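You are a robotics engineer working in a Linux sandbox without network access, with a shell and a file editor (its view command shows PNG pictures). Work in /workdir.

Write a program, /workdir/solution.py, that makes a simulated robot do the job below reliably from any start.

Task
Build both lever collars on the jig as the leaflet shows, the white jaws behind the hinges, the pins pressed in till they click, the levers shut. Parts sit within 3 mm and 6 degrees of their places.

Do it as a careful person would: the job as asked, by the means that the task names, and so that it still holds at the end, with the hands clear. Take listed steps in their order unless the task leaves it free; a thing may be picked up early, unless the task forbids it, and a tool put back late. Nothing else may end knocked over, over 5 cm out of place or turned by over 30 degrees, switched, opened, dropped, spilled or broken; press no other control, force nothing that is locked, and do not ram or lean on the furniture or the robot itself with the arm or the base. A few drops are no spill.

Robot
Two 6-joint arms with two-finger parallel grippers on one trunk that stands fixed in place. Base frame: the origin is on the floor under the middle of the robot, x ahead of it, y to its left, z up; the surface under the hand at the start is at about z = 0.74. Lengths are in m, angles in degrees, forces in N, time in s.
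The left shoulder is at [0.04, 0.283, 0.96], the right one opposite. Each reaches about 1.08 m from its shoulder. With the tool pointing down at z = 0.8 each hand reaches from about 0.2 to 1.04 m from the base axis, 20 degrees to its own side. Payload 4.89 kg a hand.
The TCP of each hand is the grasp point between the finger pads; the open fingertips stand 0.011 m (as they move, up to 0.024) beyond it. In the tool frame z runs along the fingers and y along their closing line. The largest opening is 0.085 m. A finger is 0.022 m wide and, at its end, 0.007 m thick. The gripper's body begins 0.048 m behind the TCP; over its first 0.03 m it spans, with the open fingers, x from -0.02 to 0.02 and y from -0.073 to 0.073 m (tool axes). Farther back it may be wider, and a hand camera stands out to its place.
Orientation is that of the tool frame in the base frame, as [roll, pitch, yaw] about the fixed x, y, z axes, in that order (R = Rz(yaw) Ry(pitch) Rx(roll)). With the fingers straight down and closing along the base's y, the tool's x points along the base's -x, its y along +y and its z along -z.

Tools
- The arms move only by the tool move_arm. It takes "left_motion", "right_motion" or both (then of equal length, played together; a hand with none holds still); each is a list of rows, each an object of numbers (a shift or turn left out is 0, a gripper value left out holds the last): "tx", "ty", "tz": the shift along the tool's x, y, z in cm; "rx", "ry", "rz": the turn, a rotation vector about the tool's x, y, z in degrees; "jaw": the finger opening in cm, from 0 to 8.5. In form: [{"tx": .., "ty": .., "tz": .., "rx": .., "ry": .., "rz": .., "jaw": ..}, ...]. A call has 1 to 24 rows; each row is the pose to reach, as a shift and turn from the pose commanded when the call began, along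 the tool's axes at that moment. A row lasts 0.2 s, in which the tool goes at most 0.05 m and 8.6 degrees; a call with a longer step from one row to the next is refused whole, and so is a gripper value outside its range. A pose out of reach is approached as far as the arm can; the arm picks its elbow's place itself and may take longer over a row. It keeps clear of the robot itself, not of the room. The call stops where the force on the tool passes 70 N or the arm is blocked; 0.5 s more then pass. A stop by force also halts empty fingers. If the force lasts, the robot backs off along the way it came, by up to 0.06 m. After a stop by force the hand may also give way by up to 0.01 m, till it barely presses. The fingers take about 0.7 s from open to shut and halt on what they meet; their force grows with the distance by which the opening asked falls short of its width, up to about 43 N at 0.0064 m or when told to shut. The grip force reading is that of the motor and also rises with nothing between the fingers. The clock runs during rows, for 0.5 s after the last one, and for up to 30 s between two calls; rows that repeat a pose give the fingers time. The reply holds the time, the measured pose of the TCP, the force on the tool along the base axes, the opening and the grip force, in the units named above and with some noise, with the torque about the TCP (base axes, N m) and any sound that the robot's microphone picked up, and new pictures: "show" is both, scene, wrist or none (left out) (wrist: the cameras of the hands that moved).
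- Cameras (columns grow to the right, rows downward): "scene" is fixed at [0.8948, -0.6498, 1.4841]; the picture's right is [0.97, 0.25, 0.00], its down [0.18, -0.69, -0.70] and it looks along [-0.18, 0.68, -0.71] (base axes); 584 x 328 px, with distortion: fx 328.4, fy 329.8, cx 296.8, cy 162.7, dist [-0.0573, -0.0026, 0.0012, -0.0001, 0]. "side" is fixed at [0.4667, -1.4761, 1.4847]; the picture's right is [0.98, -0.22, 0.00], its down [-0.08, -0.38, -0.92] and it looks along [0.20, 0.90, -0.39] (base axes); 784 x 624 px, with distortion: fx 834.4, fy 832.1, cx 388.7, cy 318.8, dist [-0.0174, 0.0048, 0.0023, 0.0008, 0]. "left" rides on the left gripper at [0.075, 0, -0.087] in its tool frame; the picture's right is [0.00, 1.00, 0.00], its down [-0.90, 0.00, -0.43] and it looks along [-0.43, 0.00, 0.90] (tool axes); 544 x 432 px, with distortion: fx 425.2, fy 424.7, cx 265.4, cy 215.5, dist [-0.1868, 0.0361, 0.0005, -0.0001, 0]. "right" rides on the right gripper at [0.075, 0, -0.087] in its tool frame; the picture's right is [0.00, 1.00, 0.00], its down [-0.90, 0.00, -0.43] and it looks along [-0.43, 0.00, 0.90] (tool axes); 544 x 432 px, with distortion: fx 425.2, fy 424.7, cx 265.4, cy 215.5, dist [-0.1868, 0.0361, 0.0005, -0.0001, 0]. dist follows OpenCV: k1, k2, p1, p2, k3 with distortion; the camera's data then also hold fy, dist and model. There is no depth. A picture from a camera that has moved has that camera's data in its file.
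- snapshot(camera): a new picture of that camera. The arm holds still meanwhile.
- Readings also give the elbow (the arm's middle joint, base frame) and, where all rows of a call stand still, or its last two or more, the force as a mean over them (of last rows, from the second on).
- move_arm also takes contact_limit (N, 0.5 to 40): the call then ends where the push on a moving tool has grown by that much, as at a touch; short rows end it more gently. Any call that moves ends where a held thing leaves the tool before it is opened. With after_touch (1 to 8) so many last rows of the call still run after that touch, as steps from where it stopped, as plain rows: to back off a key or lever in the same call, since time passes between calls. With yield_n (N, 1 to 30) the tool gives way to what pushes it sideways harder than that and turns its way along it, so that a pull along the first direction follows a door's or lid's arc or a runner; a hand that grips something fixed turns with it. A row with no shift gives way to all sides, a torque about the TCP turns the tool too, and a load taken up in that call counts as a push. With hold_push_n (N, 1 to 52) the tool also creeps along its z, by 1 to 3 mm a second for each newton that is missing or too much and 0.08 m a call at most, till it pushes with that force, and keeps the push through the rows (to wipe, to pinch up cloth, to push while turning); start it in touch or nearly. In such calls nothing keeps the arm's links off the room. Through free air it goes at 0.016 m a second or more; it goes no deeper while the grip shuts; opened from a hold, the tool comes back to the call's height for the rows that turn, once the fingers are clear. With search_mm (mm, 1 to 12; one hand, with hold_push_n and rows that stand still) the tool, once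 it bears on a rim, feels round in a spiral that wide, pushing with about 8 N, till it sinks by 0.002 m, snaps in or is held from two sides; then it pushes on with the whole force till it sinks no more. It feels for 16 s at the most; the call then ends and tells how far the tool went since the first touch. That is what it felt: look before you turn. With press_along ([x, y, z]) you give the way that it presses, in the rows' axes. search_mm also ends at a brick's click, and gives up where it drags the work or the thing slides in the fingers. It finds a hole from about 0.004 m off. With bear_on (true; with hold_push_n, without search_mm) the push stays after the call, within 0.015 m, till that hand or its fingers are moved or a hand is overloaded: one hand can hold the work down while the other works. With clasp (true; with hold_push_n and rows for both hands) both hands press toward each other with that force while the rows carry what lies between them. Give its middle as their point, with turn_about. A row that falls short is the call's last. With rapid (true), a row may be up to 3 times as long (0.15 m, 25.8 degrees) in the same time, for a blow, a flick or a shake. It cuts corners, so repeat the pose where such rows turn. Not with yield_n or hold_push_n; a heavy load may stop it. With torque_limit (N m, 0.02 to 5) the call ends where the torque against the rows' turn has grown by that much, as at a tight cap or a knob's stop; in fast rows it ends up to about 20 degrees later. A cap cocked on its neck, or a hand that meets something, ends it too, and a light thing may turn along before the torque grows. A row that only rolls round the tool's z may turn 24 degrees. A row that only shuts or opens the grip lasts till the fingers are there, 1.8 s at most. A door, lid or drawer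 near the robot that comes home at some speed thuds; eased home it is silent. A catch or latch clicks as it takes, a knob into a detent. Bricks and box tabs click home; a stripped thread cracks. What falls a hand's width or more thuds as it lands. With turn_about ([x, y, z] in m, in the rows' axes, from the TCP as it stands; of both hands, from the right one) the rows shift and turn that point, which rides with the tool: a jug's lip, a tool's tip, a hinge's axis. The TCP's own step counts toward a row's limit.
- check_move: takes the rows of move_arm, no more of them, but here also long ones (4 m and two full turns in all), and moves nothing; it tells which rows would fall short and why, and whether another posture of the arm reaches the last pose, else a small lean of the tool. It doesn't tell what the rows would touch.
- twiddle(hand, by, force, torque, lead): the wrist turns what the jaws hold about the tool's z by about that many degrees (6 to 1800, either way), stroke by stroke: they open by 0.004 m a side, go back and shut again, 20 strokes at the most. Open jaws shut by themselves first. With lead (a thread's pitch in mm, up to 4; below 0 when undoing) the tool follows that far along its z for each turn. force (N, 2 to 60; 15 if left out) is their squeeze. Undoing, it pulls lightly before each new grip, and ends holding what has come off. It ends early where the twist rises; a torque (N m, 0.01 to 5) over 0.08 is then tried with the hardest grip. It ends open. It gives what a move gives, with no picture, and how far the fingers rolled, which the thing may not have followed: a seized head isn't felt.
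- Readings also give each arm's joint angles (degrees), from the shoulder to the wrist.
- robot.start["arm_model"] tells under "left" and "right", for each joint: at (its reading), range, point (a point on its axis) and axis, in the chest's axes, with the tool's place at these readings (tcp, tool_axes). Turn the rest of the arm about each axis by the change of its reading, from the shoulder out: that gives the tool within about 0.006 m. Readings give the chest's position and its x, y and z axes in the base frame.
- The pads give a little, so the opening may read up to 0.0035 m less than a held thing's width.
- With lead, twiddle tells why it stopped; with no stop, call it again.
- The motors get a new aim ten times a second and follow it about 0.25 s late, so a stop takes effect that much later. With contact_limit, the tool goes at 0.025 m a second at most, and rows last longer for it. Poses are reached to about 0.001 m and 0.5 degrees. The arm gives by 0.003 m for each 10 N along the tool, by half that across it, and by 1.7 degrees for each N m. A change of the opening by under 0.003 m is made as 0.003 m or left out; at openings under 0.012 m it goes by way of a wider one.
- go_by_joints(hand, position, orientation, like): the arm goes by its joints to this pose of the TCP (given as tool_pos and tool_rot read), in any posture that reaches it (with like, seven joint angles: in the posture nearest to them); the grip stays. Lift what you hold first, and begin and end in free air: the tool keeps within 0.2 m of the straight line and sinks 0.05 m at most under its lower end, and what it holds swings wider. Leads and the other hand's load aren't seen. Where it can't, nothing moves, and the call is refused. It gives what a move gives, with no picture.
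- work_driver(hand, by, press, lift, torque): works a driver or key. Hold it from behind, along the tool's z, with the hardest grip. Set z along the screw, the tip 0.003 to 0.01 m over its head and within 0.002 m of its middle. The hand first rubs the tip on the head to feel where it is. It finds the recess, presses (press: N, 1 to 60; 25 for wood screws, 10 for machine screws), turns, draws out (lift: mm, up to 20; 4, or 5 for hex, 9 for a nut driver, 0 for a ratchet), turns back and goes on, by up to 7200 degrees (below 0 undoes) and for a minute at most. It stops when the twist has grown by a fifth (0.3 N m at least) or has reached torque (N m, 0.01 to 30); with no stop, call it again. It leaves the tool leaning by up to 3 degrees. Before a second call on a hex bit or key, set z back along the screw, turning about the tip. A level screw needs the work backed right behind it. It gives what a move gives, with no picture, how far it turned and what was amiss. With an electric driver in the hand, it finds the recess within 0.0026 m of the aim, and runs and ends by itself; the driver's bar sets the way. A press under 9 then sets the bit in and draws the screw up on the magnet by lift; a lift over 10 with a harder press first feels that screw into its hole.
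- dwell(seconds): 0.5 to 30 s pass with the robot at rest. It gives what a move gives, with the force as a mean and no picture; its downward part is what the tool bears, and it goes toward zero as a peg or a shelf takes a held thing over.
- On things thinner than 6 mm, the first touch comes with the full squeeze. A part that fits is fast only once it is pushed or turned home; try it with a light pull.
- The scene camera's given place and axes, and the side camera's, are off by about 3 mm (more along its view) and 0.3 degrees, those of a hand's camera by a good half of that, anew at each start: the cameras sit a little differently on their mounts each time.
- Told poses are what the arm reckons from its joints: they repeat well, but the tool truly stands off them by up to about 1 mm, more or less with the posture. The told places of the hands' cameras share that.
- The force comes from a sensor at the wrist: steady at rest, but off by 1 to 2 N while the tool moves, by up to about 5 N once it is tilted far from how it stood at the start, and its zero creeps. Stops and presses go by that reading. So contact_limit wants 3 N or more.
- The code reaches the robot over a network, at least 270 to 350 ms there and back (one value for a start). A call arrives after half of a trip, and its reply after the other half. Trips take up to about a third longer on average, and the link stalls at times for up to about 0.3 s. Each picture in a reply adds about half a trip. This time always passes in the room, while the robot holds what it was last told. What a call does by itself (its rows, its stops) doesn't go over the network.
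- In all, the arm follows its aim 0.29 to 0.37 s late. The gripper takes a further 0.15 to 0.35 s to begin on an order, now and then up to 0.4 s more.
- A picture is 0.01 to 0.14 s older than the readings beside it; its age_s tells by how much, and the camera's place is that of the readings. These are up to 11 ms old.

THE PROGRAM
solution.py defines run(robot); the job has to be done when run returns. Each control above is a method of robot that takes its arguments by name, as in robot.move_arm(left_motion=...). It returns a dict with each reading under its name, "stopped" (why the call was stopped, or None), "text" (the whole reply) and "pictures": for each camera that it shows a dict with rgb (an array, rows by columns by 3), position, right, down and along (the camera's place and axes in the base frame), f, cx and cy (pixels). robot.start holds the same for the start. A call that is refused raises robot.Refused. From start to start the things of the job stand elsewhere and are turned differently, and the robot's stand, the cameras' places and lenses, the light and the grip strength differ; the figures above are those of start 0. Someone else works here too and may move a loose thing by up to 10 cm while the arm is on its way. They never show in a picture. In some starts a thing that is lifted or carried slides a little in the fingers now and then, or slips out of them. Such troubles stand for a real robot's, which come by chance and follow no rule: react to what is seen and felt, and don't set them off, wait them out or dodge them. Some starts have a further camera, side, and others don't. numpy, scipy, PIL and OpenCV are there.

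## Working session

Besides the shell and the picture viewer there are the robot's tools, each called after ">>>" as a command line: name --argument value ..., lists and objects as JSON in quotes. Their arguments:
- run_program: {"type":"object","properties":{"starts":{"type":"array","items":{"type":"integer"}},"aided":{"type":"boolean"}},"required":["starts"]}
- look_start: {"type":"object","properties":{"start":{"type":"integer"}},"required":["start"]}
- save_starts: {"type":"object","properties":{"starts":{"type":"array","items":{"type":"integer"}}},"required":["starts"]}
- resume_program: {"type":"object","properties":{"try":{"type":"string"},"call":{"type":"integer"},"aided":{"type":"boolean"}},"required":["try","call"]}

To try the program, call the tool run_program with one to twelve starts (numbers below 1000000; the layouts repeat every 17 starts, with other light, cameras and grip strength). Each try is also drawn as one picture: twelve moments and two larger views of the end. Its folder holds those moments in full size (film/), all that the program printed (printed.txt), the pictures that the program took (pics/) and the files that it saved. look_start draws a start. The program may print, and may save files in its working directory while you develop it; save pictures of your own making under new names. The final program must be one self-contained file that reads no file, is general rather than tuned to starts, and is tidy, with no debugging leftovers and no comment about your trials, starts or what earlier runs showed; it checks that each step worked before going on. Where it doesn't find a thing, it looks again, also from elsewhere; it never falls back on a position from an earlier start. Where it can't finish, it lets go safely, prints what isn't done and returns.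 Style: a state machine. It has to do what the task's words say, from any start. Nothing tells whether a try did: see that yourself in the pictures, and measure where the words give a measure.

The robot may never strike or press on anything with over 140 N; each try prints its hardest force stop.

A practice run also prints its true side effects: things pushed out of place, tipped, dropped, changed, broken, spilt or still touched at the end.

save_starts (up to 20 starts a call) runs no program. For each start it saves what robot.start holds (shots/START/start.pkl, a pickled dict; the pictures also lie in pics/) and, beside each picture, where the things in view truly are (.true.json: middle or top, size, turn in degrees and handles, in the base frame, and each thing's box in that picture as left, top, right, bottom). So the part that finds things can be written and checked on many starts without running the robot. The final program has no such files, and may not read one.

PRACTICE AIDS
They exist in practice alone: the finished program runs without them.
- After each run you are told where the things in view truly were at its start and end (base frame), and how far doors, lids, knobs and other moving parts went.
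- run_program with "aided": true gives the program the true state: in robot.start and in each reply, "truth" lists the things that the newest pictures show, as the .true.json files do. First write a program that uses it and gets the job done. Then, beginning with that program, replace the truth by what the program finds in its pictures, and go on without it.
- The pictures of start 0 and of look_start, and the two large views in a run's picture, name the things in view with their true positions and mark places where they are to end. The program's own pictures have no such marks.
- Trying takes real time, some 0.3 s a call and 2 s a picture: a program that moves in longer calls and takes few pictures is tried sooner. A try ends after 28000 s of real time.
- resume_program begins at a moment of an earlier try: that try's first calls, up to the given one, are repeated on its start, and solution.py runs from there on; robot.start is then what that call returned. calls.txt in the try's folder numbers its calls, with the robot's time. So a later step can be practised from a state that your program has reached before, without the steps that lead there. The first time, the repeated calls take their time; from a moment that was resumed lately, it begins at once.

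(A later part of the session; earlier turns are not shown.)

>>> run_program --starts '[102,103,104,105,106,107,108,109,110,111,112,113]'

```text
start 102: the program ran to its end; ended at 912 s after 413 calls; force stops 0; side effects: none; picture: runs/022_start102/film.png
truly, at the start (base frame, m): collar ring middle [0.797, 0.17, 0.77], turned 180.0 degrees; clamp jaw middle [0.779, -0.19, 0.767], turned 0.0 degrees; rubber pad middle [0.779, -0.24, 0.767], turned 0.0 degrees; rubber pad middle [0.779, -0.29, 0.767], turned 0.0 degrees; rubber pad middle [0.779, -0.34, 0.767], turned 0.0 degrees; cam lever middle [0.909, 0.179, 0.764], turned 72.0 degrees; collar ring middle [0.745, 0.314, 0.77], turned 128.0 degrees; clamp jaw middle [0.839, -0.29, 0.767], turned 0.0 degrees; rubber pad middle [0.839, -0.34, 0.767], turned 0.0 degrees; rubber pad middle [0.839, -0.19, 0.767], turned 0.0 degrees; rubber pad middle [0.839, -0.24, 0.767], turned 0.0 degrees; cam lever middle [0.935, 0.26, 0.764], turned 180.0 degrees; hinge pin middle [0.915, -0.22, 0.774], turned -90.0 degrees; hinge pin middle [0.915, -0.29, 0.774], turned -90.0 degrees; collar jig middle [0.827, -0.02, 0.762], turned -90.0 degrees; collar board middle [0.865, -0.02, 0.761], turned -90.0 degrees
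truly, at the end (base frame, m): collar ring middle [0.827, 0.045, 0.784], turned -180.0 degrees; clamp jaw middle [0.807, 0.045, 0.786], turned -180.0 degrees; rubber pad middle [0.835, 0.074, 0.786], turned 90.0 degrees; rubber pad middle [0.863, -0.07, 0.786], turned 1.0 degrees; rubber pad middle [0.834, -0.042, 0.786], turned 90.0 degrees; cam lever middle [0.803, 0.02, 0.784], turned 180.0 degrees; collar ring middle [0.826, -0.07, 0.784], turned -179.0 degrees; clamp jaw middle [0.806, -0.07, 0.786], turned -179.0 degrees; rubber pad middle [0.835, -0.099, 0.786], turned -89.0 degrees; rubber pad middle [0.864, 0.045, 0.786], turned 0.0 degrees; rubber pad middle [0.835, 0.017, 0.786], turned -90.0 degrees; cam lever middle [0.802, -0.095, 0.784], turned -180.0 degrees; hinge pin middle [0.789, 0.045, 0.789], turned -75.0 degrees; hinge pin middle [0.788, -0.07, 0.789], turned 165.0 degrees; spray bottle trigger middle [0.362, -0.652, 0.985], turned to -0.0 degrees (shut 0.0, open 20.0); spray bottle middle [0.33, -0.67, 0.895], turned -150.0 degrees
truly, parts that move: spray bottle trigger turns from 0 (shut) to 20 (open) degrees: -0 at the start, -0 to -0 on the way, -0 at the end
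step: ring 1
step: ring 2
step: jaw in ring 1
step: jaw in ring 2
step: pad 1 in ring 1
step: pad 2 in ring 1
step: pad 3 in ring 1
step: pad 1 in ring 2
step: pad 2 in ring 2
step: pad 3 in ring 2
step: lever of ring 1
step: lever of ring 2
step: lever of ring 2
step: pin of ring 1
step: pin of ring 2
step: shutting the lever of ring 1
step: shutting the lever of ring 2
both collars are built

start 103: the program ran to its end; ended at 908 s after 395 calls; force stops 0; side effects: none; picture: runs/022_start103/film.png
truly, at the start (base frame, m): collar ring middle [0.711, 0.203, 0.77], turned -103.0 degrees; clamp jaw middle [0.729, -0.19, 0.767], turned 0.0 degrees; rubber pad middle [0.729, -0.24, 0.767], turned 0.0 degrees; rubber pad middle [0.729, -0.29, 0.767], turned 0.0 degrees; rubber pad middle [0.729, -0.34, 0.767], turned 0.0 degrees; cam lever middle [0.885, 0.16, 0.764], turned 180.0 degrees; collar ring middle [0.698, 0.328, 0.77], turned -140.0 degrees; clamp jaw middle [0.789, -0.29, 0.767], turned 0.0 degrees; rubber pad middle [0.789, -0.34, 0.767], turned 0.0 degrees; rubber pad middle [0.789, -0.19, 0.767], turned 0.0 degrees; rubber pad middle [0.789, -0.24, 0.767], turned 0.0 degrees; cam lever middle [0.866, 0.352, 0.76], turned -42.0 degrees; hinge pin middle [0.865, -0.22, 0.774], turned -90.0 degrees; hinge pin middle [0.865, -0.29, 0.774], turned -90.0 degrees; collar jig middle [0.777, -0.02, 0.762], turned -90.0 degrees; collar board middle [0.815, -0.02, 0.761], turned -90.0 degrees
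truly, at the end (base frame, m): collar ring middle [0.777, 0.045, 0.784], turned -179.0 degrees; clamp jaw middle [0.758, 0.045, 0.786], turned -180.0 degrees; rubber pad middle [0.785, 0.073, 0.786], turned 91.0 degrees; rubber pad middle [0.813, -0.07, 0.786], turned 1.0 degrees; rubber pad middle [0.784, -0.041, 0.786], turned 90.0 degrees; cam lever middle [0.754, 0.02, 0.784], turned -179.0 degrees; collar ring middle [0.776, -0.07, 0.784], turned -180.0 degrees; clamp jaw middle [0.756, -0.07, 0.786], turned -180.0 degrees; rubber pad middle [0.785, -0.099, 0.786], turned -90.0 degrees; rubber pad middle [0.814, 0.045, 0.786], turned 0.0 degrees; rubber pad middle [0.785, 0.016, 0.786], turned -90.0 degrees; cam lever middle [0.752, -0.095, 0.784], turned -180.0 degrees; hinge pin middle [0.739, 0.044, 0.789], turned 166.0 degrees; hinge pin middle [0.738, -0.071, 0.789], turned 165.0 degrees; spray bottle trigger middle [0.312, -0.652, 0.985], turned to -0.0 degrees (shut 0.0, open 20.0); spray bottle middle [0.28, -0.67, 0.895], turned -150.0 degrees
truly, parts that move: spray bottle trigger turns from 0 (shut) to 20 (open) degrees: -0 at the start, -0 to -0 on the way, -0 at the end
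step: ring 1
step: ring 2
step: jaw in ring 1
step: jaw in ring 2
step: pad 1 in ring 1
step: pad 2 in ring 1
step: pad 3 in ring 1
step: pad 1 in ring 2
step: pad 2 in ring 2
step: pad 3 in ring 2
step: lever of ring 1
step: lever of ring 2
step: pin of ring 1
step: pin of ring 2
step: shutting the lever of ring 1
step: shutting the lever of ring 2
both collars are built

start 104: the program ran to its end; ended at 882 s after 385 calls; force stops 0; side effects: none; picture: runs/022_start104/film.png
truly, at the start (base frame, m): collar ring middle [0.661, 0.16, 0.77], turned 14.0 degrees; clamp jaw middle [0.629, -0.24, 0.767], turned 0.0 degrees; rubber pad middle [0.629, -0.29, 0.767], turned 0.0 degrees; rubber pad middle [0.629, -0.34, 0.767], turned 0.0 degrees; rubber pad middle [0.629, -0.39, 0.767], turned 0.0 degrees; cam lever middle [0.785, 0.105, 0.764], turned -64.0 degrees; collar ring middle [0.598, 0.282, 0.77], turned 85.0 degrees; clamp jaw middle [0.689, -0.34, 0.767], turned 0.0 degrees; rubber pad middle [0.689, -0.39, 0.767], turned 0.0 degrees; rubber pad middle [0.689, -0.24, 0.767], turned 0.0 degrees; rubber pad middle [0.689, -0.29, 0.767], turned 0.0 degrees; cam lever middle [0.77, 0.255, 0.764], turned 143.0 degrees; hinge pin middle [0.765, -0.27, 0.774], turned -90.0 degrees; hinge pin middle [0.765, -0.34, 0.774], turned -90.0 degrees; collar jig middle [0.677, -0.07, 0.762], turned -90.0 degrees; collar board middle [0.715, -0.07, 0.761], turned -90.0 degrees
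truly, at the end (base frame, m): collar ring middle [0.677, -0.005, 0.784], turned 180.0 degrees; clamp jaw middle [0.658, -0.005, 0.786], turned -179.0 degrees; rubber pad middle [0.686, 0.023, 0.786], turned 89.0 degrees; rubber pad middle [0.714, -0.121, 0.786], turned 0.0 degrees; rubber pad middle [0.685, -0.091, 0.786], turned 89.0 degrees; cam lever middle [0.654, -0.03, 0.784], turned -180.0 degrees; collar ring middle [0.677, -0.12, 0.784], turned 179.0 degrees; clamp jaw middle [0.657, -0.12, 0.786], turned 179.0 degrees; rubber pad middle [0.684, -0.149, 0.786], turned -91.0 degrees; rubber pad middle [0.714, -0.005, 0.786], turned 0.0 degrees; rubber pad middle [0.685, -0.034, 0.786], turned -90.0 degrees; cam lever middle [0.652, -0.144, 0.784], turned 179.0 degrees; hinge pin middle [0.639, -0.005, 0.789], turned 166.0 degrees; hinge pin middle [0.639, -0.119, 0.789], turned 164.0 degrees; collar jig middle [0.677, -0.07, 0.762], turned -90.0 degrees; collar board middle [0.715, -0.07, 0.761], turned -90.0 degrees
step: ring 1
step: ring 2
step: jaw in ring 1
step: jaw in ring 2
step: pad 1 in ring 1
step: pad 2 in ring 1
step: pad 3 in ring 1
step: pad 1 in ring 2
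step: pad 2 in ring 2
step: pad 3 in ring 2
step: lever of ring 1
step: lever of ring 2
step: pin of ring 1
step: pin of ring 2
step: shutting the lever of ring 1
step: shutting the lever of ring 2
both collars are built

start 105: the program ran to its end; ended at 1052 s after 443 calls; force stops 0; side effects: none; picture: runs/022_start105/film.png
truly, at the start (base frame, m): collar ring middle [0.746, 0.12, 0.77], turned 180.0 degrees; clamp jaw middle [0.729, -0.24, 0.767], turned 0.0 degrees; rubber pad middle [0.729, -0.29, 0.767], turned 0.0 degrees; rubber pad middle [0.729, -0.34, 0.767], turned 0.0 degrees; rubber pad middle [0.729, -0.39, 0.767], turned 0.0 degrees; cam lever middle [0.885, 0.11, 0.764], turned -180.0 degrees; collar ring middle [0.7, 0.282, 0.77], turned -47.0 degrees; clamp jaw middle [0.789, -0.34, 0.767], turned 0.0 degrees; rubber pad middle [0.789, -0.39, 0.767], turned 0.0 degrees; rubber pad middle [0.789, -0.24, 0.767], turned 0.0 degrees; rubber pad middle [0.789, -0.29, 0.767], turned 0.0 degrees; cam lever middle [0.885, 0.232, 0.764], turned 11.0 degrees; hinge pin middle [0.865, -0.27, 0.774], turned -90.0 degrees; hinge pin middle [0.865, -0.34, 0.774], turned -90.0 degrees; spray bottle trigger middle [0.312, -0.702, 0.985], turned to -0.0 degrees (shut 0.0, open 20.0)
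truly, at the end (base frame, m): collar ring middle [0.777, -0.005, 0.784], turned 180.0 degrees; clamp jaw middle [0.757, -0.005, 0.786], turned 180.0 degrees; rubber pad middle [0.785, 0.023, 0.786], turned 90.0 degrees; rubber pad middle [0.813, -0.12, 0.786], turned 0.0 degrees; rubber pad middle [0.785, -0.092, 0.786], turned 90.0 degrees; cam lever middle [0.753, -0.146, 0.784], turned -180.0 degrees; collar ring middle [0.776, -0.121, 0.784], turned 180.0 degrees; clamp jaw middle [0.756, -0.121, 0.786], turned -180.0 degrees; rubber pad middle [0.784, -0.149, 0.786], turned -90.0 degrees; rubber pad middle [0.814, -0.006, 0.786], turned 0.0 degrees; rubber pad middle [0.785, -0.034, 0.786], turned -90.0 degrees; cam lever middle [0.753, -0.031, 0.784], turned 180.0 degrees; hinge pin middle [0.739, -0.005, 0.789], turned 165.0 degrees; hinge pin middle [0.738, -0.12, 0.789], turned 165.0 degrees; spray bottle trigger middle [0.312, -0.702, 0.985], turned to -0.0 degrees (shut 0.0, open 20.0)
truly, parts that move: spray bottle trigger turns from 0 (shut) to 20 (open) degrees: -0 at the start, -0 to -0 on the way, -0 at the end
step: ring 1
step: ring 2
step: jaw in ring 1
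step: jaw in ring 2
step: pad 1 in ring 1
step: pad 2 in ring 1
step: pad 3 in ring 1
step: pad 1 in ring 2
step: pad 2 in ring 2
step: pad 3 in ring 2
step: lever of ring 1
step: lever of ring 2
step: lever of ring 2
trouble: the fingers missed the lever
step: lever of ring 2
step: lever of ring 2
step: pin of ring 1
step: pin of ring 2
step: shutting the lever of ring 1
step: shutting the lever of ring 2
both collars are built

start 106: the program ran to its end; ended at 949 s after 402 calls; force stops 0; side effects: none; picture: runs/022_start106/film.png
truly, at the start (base frame, m): collar ring middle [0.691, 0.144, 0.77], turned 123.0 degrees; clamp jaw middle [0.679, -0.24, 0.767], turned 0.0 degrees; rubber pad middle [0.679, -0.29, 0.767], turned 0.0 degrees; rubber pad middle [0.679, -0.34, 0.767], turned 0.0 degrees; rubber pad middle [0.679, -0.39, 0.767], turned 0.0 degrees; cam lever middle [0.811, 0.127, 0.764], turned 13.0 degrees; collar ring middle [0.694, 0.304, 0.767], turned 138.0 degrees; clamp jaw middle [0.739, -0.34, 0.767], turned 0.0 degrees; rubber pad middle [0.739, -0.39, 0.767], turned 0.0 degrees; rubber pad middle [0.739, -0.24, 0.767], turned 0.0 degrees; rubber pad middle [0.739, -0.29, 0.767], turned 0.0 degrees; cam lever middle [0.835, 0.277, 0.764], turned 155.0 degrees; hinge pin middle [0.818, -0.287, 0.757], turned -33.0 degrees; hinge pin middle [0.815, -0.34, 0.774], turned -90.0 degrees; collar jig middle [0.727, -0.07, 0.762], turned -90.0 degrees; collar board middle [0.765, -0.07, 0.761], turned -90.0 degrees
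truly, at the end (base frame, m): collar ring middle [0.726, -0.005, 0.784], turned -180.0 degrees; clamp jaw middle [0.706, -0.005, 0.786], turned -180.0 degrees; rubber pad middle [0.735, 0.023, 0.786], turned 91.0 degrees; rubber pad middle [0.763, -0.12, 0.786], turned -1.0 degrees; rubber pad middle [0.734, -0.092, 0.786], turned 90.0 degrees; cam lever middle [0.703, -0.031, 0.784], turned -180.0 degrees; collar ring middle [0.726, -0.12, 0.784], turned 180.0 degrees; clamp jaw middle [0.706, -0.12, 0.786], turned 180.0 degrees; rubber pad middle [0.734, -0.149, 0.786], turned -90.0 degrees; rubber pad middle [0.764, -0.005, 0.786], turned 0.0 degrees; rubber pad middle [0.735, -0.034, 0.786], turned -90.0 degrees; cam lever middle [0.702, -0.145, 0.784], turned -180.0 degrees; hinge pin middle [0.688, -0.12, 0.789], turned -161.0 degrees; hinge pin middle [0.688, -0.005, 0.789], turned 166.0 degrees; spray bottle trigger middle [0.262, -0.702, 0.985], turned to -0.0 degrees (shut 0.0, open 20.0); collar jig middle [0.727, -0.07, 0.762], turned -90.0 degrees
truly, parts that move: spray bottle trigger turns from 0 (shut) to 20 (open) degrees: -0 at the start, -0 to -0 on the way, -0 at the end
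step: ring 1
step: ring 2
step: jaw in ring 1
step: jaw in ring 2
step: pad 1 in ring 1
step: pad 2 in ring 1
step: pad 3 in ring 1
step: pad 1 in ring 2
step: pad 2 in ring 2
step: pad 3 in ring 2
step: lever of ring 1
step: lever of ring 2
step: pin of ring 1
step: pin of ring 2
step: shutting the lever of ring 1
step: shutting the lever of ring 2
both collars are built

start 107: the program ran to its end; ended at 1213 s after 494 calls; force stops 0; side effects: none; picture: runs/022_start107/film.png
truly, at the start (base frame, m): collar ring middle [0.797, 0.17, 0.77], turned 180.0 degrees; clamp jaw middle [0.779, -0.19, 0.767], turned 0.0 degrees; rubber pad middle [0.779, -0.24, 0.767], turned 0.0 degrees; rubber pad middle [0.779, -0.29, 0.767], turned 0.0 degrees; rubber pad middle [0.779, -0.34, 0.767], turned 0.0 degrees; cam lever middle [0.935, 0.16, 0.764], turned 180.0 degrees; collar ring middle [0.795, 0.349, 0.768], turned 179.0 degrees; clamp jaw middle [0.839, -0.29, 0.767], turned 0.0 degrees; rubber pad middle [0.839, -0.34, 0.767], turned 0.0 degrees; rubber pad middle [0.839, -0.19, 0.767], turned 0.0 degrees; rubber pad middle [0.839, -0.24, 0.767], turned 0.0 degrees; cam lever middle [0.946, 0.277, 0.764], turned -26.0 degrees; hinge pin middle [0.915, -0.22, 0.774], turned -90.0 degrees; hinge pin middle [0.915, -0.29, 0.774], turned -90.0 degrees; collar jig middle [0.827, -0.02, 0.762], turned -90.0 degrees
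truly, at the end (base frame, m): collar ring middle [0.825, 0.045, 0.784], turned -179.0 degrees; clamp jaw middle [0.805, 0.044, 0.786], turned -179.0 degrees; rubber pad middle [0.832, 0.073, 0.786], turned 91.0 degrees; rubber pad middle [0.862, -0.071, 0.786], turned -2.0 degrees; rubber pad middle [0.834, -0.042, 0.786], turned 88.0 degrees; cam lever middle [0.8, -0.095, 0.784], turned 179.0 degrees; collar ring middle [0.825, -0.07, 0.784], turned 178.0 degrees; clamp jaw middle [0.805, -0.07, 0.786], turned 178.0 degrees; rubber pad middle [0.832, -0.099, 0.786], turned -92.0 degrees; rubber pad middle [0.862, 0.045, 0.786], turned 1.0 degrees; rubber pad middle [0.833, 0.017, 0.786], turned -89.0 degrees; cam lever middle [0.801, 0.019, 0.784], turned -180.0 degrees; hinge pin middle [0.787, 0.044, 0.789], turned 165.0 degrees; hinge pin middle [0.787, -0.069, 0.789], turned 158.0 degrees; spray bottle trigger middle [0.362, -0.652, 0.985], turned to -0.0 degrees (shut 0.0, open 20.0); spray bottle middle [0.33, -0.67, 0.895], turned -150.0 degrees
truly, parts that move: spray bottle trigger turns from 0 (shut) to 20 (open) degrees: -0 at the start, -0 to -0 on the way, -0 at the end
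step: ring 1
step: ring 2
step: jaw in ring 1
step: jaw in ring 2
step: pad 1 in ring 1
step: pad 2 in ring 1
step: pad 3 in ring 1
step: pad 1 in ring 2
step: pad 2 in ring 2
step: pad 3 in ring 2
trouble: the pad is not where it was
step: pad 3 in ring 2
trouble: the pad is not where it was
step: pad 3 in ring 2
trouble: the pad is not where it was
step: pad 3 in ring 2
trouble: the pad is not where it was
step: pad 3 in ring 2
trouble: the pad is not where it was
step: pad 3 in ring 2
step: pad 3 in ring 2
step: lever of ring 1
step: lever of ring 2
step: pin of ring 1
step: pin of ring 2
step: shutting the lever of ring 1
step: shutting the lever of ring 2
both collars are built

start 108: the program ran to its end; ended at 953 s after 427 calls; force stops 0; side effects: none; picture: runs/022_start108/film.png
truly, at the start (base frame, m): collar ring middle [0.733, 0.22, 0.77], turned -2.0 degrees; clamp jaw middle [0.679, -0.19, 0.767], turned 0.0 degrees; rubber pad middle [0.679, -0.24, 0.767], turned 0.0 degrees; rubber pad middle [0.679, -0.29, 0.767], turned 0.0 degrees; rubber pad middle [0.679, -0.34, 0.767], turned 0.0 degrees; cam lever middle [0.835, 0.16, 0.764], turned 180.0 degrees; collar ring middle [0.673, 0.352, 0.767], turned 145.0 degrees; clamp jaw middle [0.739, -0.29, 0.767], turned 0.0 degrees; rubber pad middle [0.739, -0.34, 0.767], turned 0.0 degrees; rubber pad middle [0.739, -0.19, 0.767], turned 0.0 degrees; rubber pad middle [0.739, -0.24, 0.767], turned 0.0 degrees; cam lever middle [0.834, 0.234, 0.764], turned 92.0 degrees; hinge pin middle [0.815, -0.22, 0.774], turned -90.0 degrees; hinge pin middle [0.825, -0.279, 0.757], turned 6.0 degrees; collar jig middle [0.727, -0.02, 0.762], turned -90.0 degrees; collar board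 middle [0.765, -0.02, 0.761], turned -90.0 degrees
truly, at the end (base frame, m): collar ring middle [0.727, 0.045, 0.784], turned 180.0 degrees; clamp jaw middle [0.707, 0.045, 0.786], turned 180.0 degrees; rubber pad middle [0.735, 0.073, 0.786], turned 90.0 degrees; rubber pad middle [0.763, -0.07, 0.786], turned 1.0 degrees; rubber pad middle [0.734, -0.042, 0.786], turned 91.0 degrees; cam lever middle [0.703, 0.02, 0.784], turned -179.0 degrees; collar ring middle [0.726, -0.071, 0.784], turned -179.0 degrees; clamp jaw middle [0.706, -0.071, 0.786], turned -179.0 degrees; rubber pad middle [0.736, -0.099, 0.786], turned -89.0 degrees; rubber pad middle [0.764, 0.044, 0.786], turned 0.0 degrees; rubber pad middle [0.735, 0.016, 0.786], turned -90.0 degrees; cam lever middle [0.703, -0.096, 0.784], turned -179.0 degrees; hinge pin middle [0.689, 0.045, 0.789], turned 165.0 degrees; hinge pin middle [0.688, -0.071, 0.789], turned -138.0 degrees; spray bottle trigger middle [0.262, -0.652, 0.985], turned to -0.0 degrees (shut 0.0, open 20.0)
truly, parts that move: spray bottle trigger turns from 0 (shut) to 20 (open) degrees: -0 at the start, -0 to -0 on the way, -0 at the end
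step: ring 1
step: ring 2
step: jaw in ring 1
step: jaw in ring 2
step: pad 1 in ring 1
step: pad 2 in ring 1
step: pad 3 in ring 1
step: pad 1 in ring 2
step: pad 2 in ring 2
step: pad 3 in ring 2
step: lever of ring 1
step: lever of ring 2
step: pin of ring 1
step: pin of ring 2
step: pin of ring 2
step: shutting the lever of ring 1
step: shutting the lever of ring 2
both collars are built

start 109: the program ran to its end; ended at 1082 s after 474 calls; force stops 0; side effects: none; picture: runs/022_start109/film.png
truly, at the start (base frame, m): collar ring middle [0.747, 0.17, 0.77], turned 180.0 degrees; clamp jaw middle [0.729, -0.19, 0.767], turned 0.0 degrees; rubber pad middle [0.729, -0.24, 0.767], turned 0.0 degrees; rubber pad middle [0.729, -0.29, 0.767], turned 0.0 degrees; rubber pad middle [0.729, -0.34, 0.767], turned 0.0 degrees; cam lever middle [0.885, 0.16, 0.764], turned 180.0 degrees; collar ring middle [0.753, 0.299, 0.77], turned 3.0 degrees; clamp jaw middle [0.789, -0.29, 0.767], turned 0.0 degrees; rubber pad middle [0.789, -0.34, 0.767], turned 0.0 degrees; rubber pad middle [0.789, -0.19, 0.767], turned 0.0 degrees; rubber pad middle [0.789, -0.24, 0.767], turned 0.0 degrees; cam lever middle [0.879, 0.373, 0.75], turned -64.0 degrees; hinge pin middle [0.872, -0.239, 0.757], turned -79.0 degrees; hinge pin middle [0.865, -0.29, 0.774], turned -90.0 degrees; collar jig middle [0.777, -0.02, 0.762], turned -90.0 degrees; collar board middle [0.815, -0.02, 0.761], turned -90.0 degrees
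truly, at the end (base frame, m): collar ring middle [0.777, 0.045, 0.784], turned -179.0 degrees; clamp jaw middle [0.758, 0.044, 0.786], turned -179.0 degrees; rubber pad middle [0.785, 0.073, 0.786], turned 91.0 degrees; rubber pad middle [0.813, -0.071, 0.786], turned 0.0 degrees; rubber pad middle [0.784, -0.042, 0.786], turned 90.0 degrees; cam lever middle [0.753, 0.019, 0.784], turned -179.0 degrees; collar ring middle [0.776, -0.071, 0.784], turned -180.0 degrees; clamp jaw middle [0.756, -0.071, 0.786], turned 180.0 degrees; rubber pad middle [0.784, -0.099, 0.786], turned -90.0 degrees; rubber pad middle [0.814, 0.046, 0.786], turned 1.0 degrees; rubber pad middle [0.785, 0.016, 0.786], turned -89.0 degrees; cam lever middle [0.752, -0.095, 0.784], turned -179.0 degrees; hinge pin middle [0.738, -0.071, 0.789], turned -162.0 degrees; hinge pin middle [0.739, 0.044, 0.789], turned 164.0 degrees; spray bottle trigger middle [0.312, -0.652, 0.985], turned to -0.0 degrees (shut 0.0, open 20.0); spray bottle middle [0.28, -0.67, 0.895], turned -150.0 degrees
truly, parts that move: spray bottle trigger turns from 0 (shut) to 20 (open) degrees: -0 at the start, -0 to -0 on the way, -0 at the end
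step: ring 1
step: ring 2
step: jaw in ring 1
step: jaw in ring 2
step: pad 1 in ring 1
step: pad 2 in ring 1
step: pad 3 in ring 1
step: pad 1 in ring 2
step: pad 2 in ring 2
step: pad 3 in ring 2
step: lever of ring 1
trouble: the lever is not where it was
step: lever of ring 1
step: lever of ring 2
step: lever of ring 2
step: lever of ring 2
step: pin of ring 1
step: pin of ring 2
step: pin of ring 2
step: shutting the lever of ring 1
step: shutting the lever of ring 2
both collars are built

start 110: the program ran to its end; ended at 969 s after 412 calls; force stops 0; side effects: none; picture: runs/022_start110/film.png
truly, at the start (base frame, m): collar ring middle [0.804, 0.316, 0.765], turned 4.0 degrees; clamp jaw middle [0.679, -0.24, 0.767], turned 0.0 degrees; rubber pad middle [0.679, -0.29, 0.767], turned 0.0 degrees; rubber pad middle [0.679, -0.34, 0.767], turned 0.0 degrees; rubber pad middle [0.679, -0.39, 0.767], turned 0.0 degrees; cam lever middle [0.823, 0.106, 0.764], turned -109.0 degrees; collar ring middle [0.668, 0.309, 0.767], turned -68.0 degrees; clamp jaw middle [0.739, -0.34, 0.767], turned 0.0 degrees; rubber pad middle [0.739, -0.39, 0.767], turned 0.0 degrees; rubber pad middle [0.739, -0.24, 0.767], turned 0.0 degrees; rubber pad middle [0.739, -0.29, 0.767], turned 0.0 degrees; cam lever middle [0.835, 0.21, 0.764], turned 180.0 degrees; hinge pin middle [0.815, -0.27, 0.774], turned -90.0 degrees; hinge pin middle [0.815, -0.34, 0.774], turned -90.0 degrees; collar jig middle [0.727, -0.07, 0.762], turned -90.0 degrees; collar board middle [0.765, -0.07, 0.761], turned -90.0 degrees
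truly, at the end (base frame, m): collar ring middle [0.727, -0.12, 0.784], turned 179.0 degrees; clamp jaw middle [0.707, -0.006, 0.786], turned -179.0 degrees; rubber pad middle [0.736, 0.023, 0.786], turned 91.0 degrees; rubber pad middle [0.764, -0.12, 0.786], turned -1.0 degrees; rubber pad middle [0.735, -0.092, 0.786], turned 89.0 degrees; cam lever middle [0.704, -0.031, 0.784], turned -179.0 degrees; collar ring middle [0.727, -0.005, 0.784], turned -179.0 degrees; clamp jaw middle [0.706, -0.12, 0.786], turned 179.0 degrees; rubber pad middle [0.734, -0.149, 0.786], turned -91.0 degrees; rubber pad middle [0.764, -0.005, 0.786], turned 1.0 degrees; rubber pad middle [0.736, -0.034, 0.786], turned -89.0 degrees; cam lever middle [0.702, -0.145, 0.784], turned 179.0 degrees; hinge pin middle [0.689, -0.006, 0.789], turned 165.0 degrees; hinge pin middle [0.689, -0.12, 0.789], turned 164.0 degrees; spray bottle trigger middle [0.262, -0.702, 0.985], turned to -0.0 degrees (shut 0.0, open 20.0); collar jig middle [0.727, -0.07, 0.762], turned -90.0 degrees
truly, parts that move: spray bottle trigger turns from 0 (shut) to 20 (open) degrees: -0 at the start, -0 to -0 on the way, -0 at the end
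step: ring 1
step: ring 2
step: jaw in ring 1
step: jaw in ring 2
step: pad 1 in ring 1
step: pad 2 in ring 1
step: pad 3 in ring 1
step: pad 1 in ring 2
step: pad 2 in ring 2
step: pad 3 in ring 2
trouble: the pad has left the fingers
step: pad 3 in ring 2
step: lever of ring 1
step: lever of ring 2
step: pin of ring 1
step: pin of ring 2
step: shutting the lever of ring 1
step: shutting the lever of ring 2
both collars are built

start 111: the program ran to its end; ended at 988 s after 422 calls; force stops 0; side effects: none; picture: runs/022_start111/film.png
truly, at the start (base frame, m): collar ring middle [0.697, 0.12, 0.77], turned 180.0 degrees; clamp jaw middle [0.679, -0.24, 0.767], turned 0.0 degrees; rubber pad middle [0.679, -0.29, 0.767], turned 0.0 degrees; rubber pad middle [0.679, -0.34, 0.767], turned 0.0 degrees; rubber pad middle [0.679, -0.39, 0.767], turned 0.0 degrees; cam lever middle [0.835, 0.11, 0.764], turned 180.0 degrees; collar ring middle [0.711, 0.327, 0.765], turned 106.0 degrees; clamp jaw middle [0.739, -0.34, 0.767], turned 0.0 degrees; rubber pad middle [0.739, -0.39, 0.767], turned 0.0 degrees; rubber pad middle [0.739, -0.24, 0.767], turned 0.0 degrees; rubber pad middle [0.739, -0.29, 0.767], turned 0.0 degrees; cam lever middle [0.835, 0.21, 0.764], turned 180.0 degrees; hinge pin middle [0.811, -0.251, 0.757], turned -128.0 degrees; hinge pin middle [0.815, -0.34, 0.774], turned -90.0 degrees; collar jig middle [0.727, -0.07, 0.762], turned -90.0 degrees; collar board middle [0.765, -0.07, 0.761], turned -90.0 degrees
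truly, at the end (base frame, m): collar ring middle [0.726, -0.005, 0.784], turned -179.0 degrees; clamp jaw middle [0.706, -0.006, 0.786], turned -179.0 degrees; rubber pad middle [0.734, 0.024, 0.786], turned 91.0 degrees; rubber pad middle [0.763, -0.119, 0.786], turned 1.0 degrees; rubber pad middle [0.734, -0.092, 0.786], turned 91.0 degrees; cam lever middle [0.702, -0.03, 0.784], turned -180.0 degrees; collar ring middle [0.727, -0.121, 0.784], turned -179.0 degrees; clamp jaw middle [0.706, -0.121, 0.786], turned -179.0 degrees; rubber pad middle [0.735, -0.149, 0.786], turned -89.0 degrees; rubber pad middle [0.763, -0.004, 0.786], turned 1.0 degrees; rubber pad middle [0.736, -0.034, 0.786], turned -89.0 degrees; cam lever middle [0.703, -0.146, 0.784], turned -179.0 degrees; hinge pin middle [0.689, -0.121, 0.789], turned -140.0 degrees; hinge pin middle [0.688, -0.006, 0.789], turned 165.0 degrees; collar jig middle [0.727, -0.07, 0.762], turned -90.0 degrees
step: ring 1
step: ring 2
step: jaw in ring 1
step: jaw in ring 2
step: pad 1 in ring 1
step: pad 2 in ring 1
step: pad 3 in ring 1
step: pad 1 in ring 2
step: pad 2 in ring 2
step: pad 3 in ring 2
step: lever of ring 1
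step: lever of ring 2
step: pin of ring 1
step: pin of ring 2
step: pin of ring 2
step: shutting the lever of ring 1
step: shutting the lever of ring 2
both collars are built

start 112: the program ran to its end; ended at 1091 s after 483 calls; force stops 0; side effects: none; picture: runs/022_start112/film.png
truly, at the start (base frame, m): collar ring middle [0.747, 0.17, 0.77], turned 180.0 degrees; clamp jaw middle [0.729, -0.19, 0.767], turned 0.0 degrees; rubber pad middle [0.729, -0.24, 0.767], turned 0.0 degrees; rubber pad middle [0.729, -0.29, 0.767], turned 0.0 degrees; rubber pad middle [0.729, -0.34, 0.767], turned 0.0 degrees; cam lever middle [0.902, 0.169, 0.764], turned -115.0 degrees; collar ring middle [0.693, 0.344, 0.767], turned 98.0 degrees; clamp jaw middle [0.789, -0.29, 0.767], turned 0.0 degrees; rubber pad middle [0.789, -0.34, 0.767], turned 0.0 degrees; rubber pad middle [0.789, -0.19, 0.767], turned 0.0 degrees; rubber pad middle [0.789, -0.24, 0.767], turned 0.0 degrees; cam lever middle [0.862, 0.361, 0.753], turned 84.0 degrees; hinge pin middle [0.865, -0.22, 0.774], turned -90.0 degrees; hinge pin middle [0.881, -0.29, 0.757], turned -52.0 degrees; collar jig middle [0.777, -0.02, 0.762], turned -90.0 degrees; spray bottle trigger middle [0.312, -0.652, 0.985], turned to -0.0 degrees (shut 0.0, open 20.0)
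truly, at the end (base frame, m): collar ring middle [0.777, 0.045, 0.784], turned -180.0 degrees; clamp jaw middle [0.757, 0.045, 0.786], turned -180.0 degrees; rubber pad middle [0.785, 0.074, 0.786], turned 91.0 degrees; rubber pad middle [0.813, -0.07, 0.786], turned 1.0 degrees; rubber pad middle [0.784, -0.042, 0.786], turned 91.0 degrees; cam lever middle [0.753, 0.02, 0.784], turned -179.0 degrees; collar ring middle [0.776, -0.071, 0.784], turned -179.0 degrees; clamp jaw middle [0.757, -0.071, 0.786], turned -180.0 degrees; rubber pad middle [0.786, -0.099, 0.786], turned -89.0 degrees; rubber pad middle [0.814, 0.045, 0.786], turned 1.0 degrees; rubber pad middle [0.786, 0.017, 0.786], turned -90.0 degrees; cam lever middle [0.753, -0.096, 0.784], turned -178.0 degrees; hinge pin middle [0.739, 0.045, 0.789], turned 165.0 degrees; hinge pin middle [0.738, -0.071, 0.789], turned -138.0 degrees; spray bottle trigger middle [0.312, -0.652, 0.985], turned to -0.0 degrees (shut 0.0, open 20.0); spray bottle middle [0.28, -0.67, 0.895], turned -150.0 degrees
truly, parts that move: spray bottle trigger turns from 0 (shut) to 20 (open) degrees: -0 at the start, -0 to -0 on the way, -0 at the end
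step: ring 1
step: ring 2
step: jaw in ring 1
step: jaw in ring 2
step: pad 1 in ring 1
step: pad 2 in ring 1
step: pad 3 in ring 1
step: pad 1 in ring 2
step: pad 2 in ring 2
step: pad 3 in ring 2
step: lever of ring 1
step: lever of ring 2
step: lever of ring 2
step: lever of ring 2
step: pin of ring 1
step: pin of ring 2
trouble: the fingers met something on the way to the pin
step: pin of ring 2
step: pin of ring 2
step: shutting the lever of ring 1
step: shutting the lever of ring 2
both collars are built

start 113: the program ran to its end; ended at 971 s after 426 calls; force stops 0; side effects: none; picture: runs/022_start113/film.png
truly, at the start (base frame, m): collar ring middle [0.697, 0.17, 0.77], turned 180.0 degrees; clamp jaw middle [0.679, -0.19, 0.767], turned 0.0 degrees; rubber pad middle [0.679, -0.24, 0.767], turned 0.0 degrees; rubber pad middle [0.679, -0.29, 0.767], turned 0.0 degrees; rubber pad middle [0.679, -0.34, 0.767], turned 0.0 degrees; cam lever middle [0.835, 0.16, 0.764], turned 180.0 degrees; collar ring middle [0.668, 0.361, 0.766], turned -164.0 degrees; clamp jaw middle [0.739, -0.29, 0.767], turned 0.0 degrees; rubber pad middle [0.739, -0.34, 0.767], turned 0.0 degrees; rubber pad middle [0.739, -0.19, 0.767], turned 0.0 degrees; rubber pad middle [0.739, -0.24, 0.767], turned 0.0 degrees; cam lever middle [0.832, 0.3, 0.764], turned 75.0 degrees; hinge pin middle [0.815, -0.22, 0.774], turned -90.0 degrees; hinge pin middle [0.811, -0.273, 0.757], turned -173.0 degrees; collar jig middle [0.727, -0.02, 0.762], turned -90.0 degrees; collar board middle [0.765, -0.02, 0.761], turned -90.0 degrees
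truly, at the end (base frame, m): collar ring middle [0.727, 0.045, 0.784], turned -179.0 degrees; clamp jaw middle [0.709, 0.044, 0.786], turned -180.0 degrees; rubber pad middle [0.735, 0.073, 0.786], turned 90.0 degrees; rubber pad middle [0.763, -0.07, 0.786], turned 1.0 degrees; rubber pad middle [0.733, -0.042, 0.786], turned 91.0 degrees; cam lever middle [0.704, 0.019, 0.784], turned -179.0 degrees; collar ring middle [0.726, -0.07, 0.784], turned -179.0 degrees; clamp jaw middle [0.706, -0.071, 0.786], turned -179.0 degrees; rubber pad middle [0.734, -0.099, 0.786], turned -89.0 degrees; rubber pad middle [0.764, 0.045, 0.786], turned 1.0 degrees; rubber pad middle [0.735, 0.016, 0.786], turned -89.0 degrees; cam lever middle [0.703, -0.096, 0.784], turned -179.0 degrees; hinge pin middle [0.689, 0.044, 0.789], turned 166.0 degrees; hinge pin middle [0.688, -0.071, 0.789], turned -140.0 degrees; spray bottle trigger middle [0.262, -0.652, 0.985], turned to -0.0 degrees (shut 0.0, open 20.0)
truly, parts that move: spray bottle trigger turns from 0 (shut) to 20 (open) degrees: -0 at the start, -0 to -0 on the way, -0 at the end
step: ring 1
step: ring 2
step: jaw in ring 1
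step: jaw in ring 2
step: pad 1 in ring 1
step: pad 2 in ring 1
step: pad 3 in ring 1
step: pad 1 in ring 2
step: pad 2 in ring 2
step: pad 3 in ring 2
step: lever of ring 1
step: lever of ring 2
step: pin of ring 1
step: pin of ring 2
step: pin of ring 2
step: shutting the lever of ring 1
step: shutting the lever of ring 2
both collars are built
```

```bash
cd /workdir; ls runs | tail -15; ls runs/022_start107 | head -20; cat runs/022_start107/printed.txt; cmp solution.py final_v5.py && echo same
```

```text
021_start97
021_start98
021_start99
022_start102
022_start103
022_start104
022_start105
022_start106
022_start107
022_start108
022_start109
022_start110
022_start111
022_start112
022_start113
calls.txt
film
film.png
pics
printed.txt
solution.py
step: ring 1
step: ring 2
step: jaw in ring 1
step: jaw in ring 2
step: pad 1 in ring 1
step: pad 2 in ring 1
step: pad 3 in ring 1
step: pad 1 in ring 2
step: pad 2 in ring 2
step: pad 3 in ring 2
trouble: the pad is not where it was
step: pad 3 in ring 2
trouble: the pad is not where it was
step: pad 3 in ring 2
trouble: the pad is not where it was
step: pad 3 in ring 2
trouble: the pad is not where it was
step: pad 3 in ring 2
trouble: the pad is not where it was
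step: pad 3 in ring 2
step: pad 3 in ring 2
step: lever of ring 1
step: lever of ring 2
step: pin of ring 1
step: pin of ring 2
step: shutting the lever of ring 1
step: shutting the lever of ring 2
both collars are built
same
```

```bash
cd /workdir; wc -l src/*
```

```text
   220 src/a_geometry.py
   251 src/b_parts.py
   232 src/c_vision.py
   140 src/d_arm.py
    81 src/e_world.py
   263 src/f_find.py
   132 src/g_plan.py
   744 src/h_job.py
  2063 total
```

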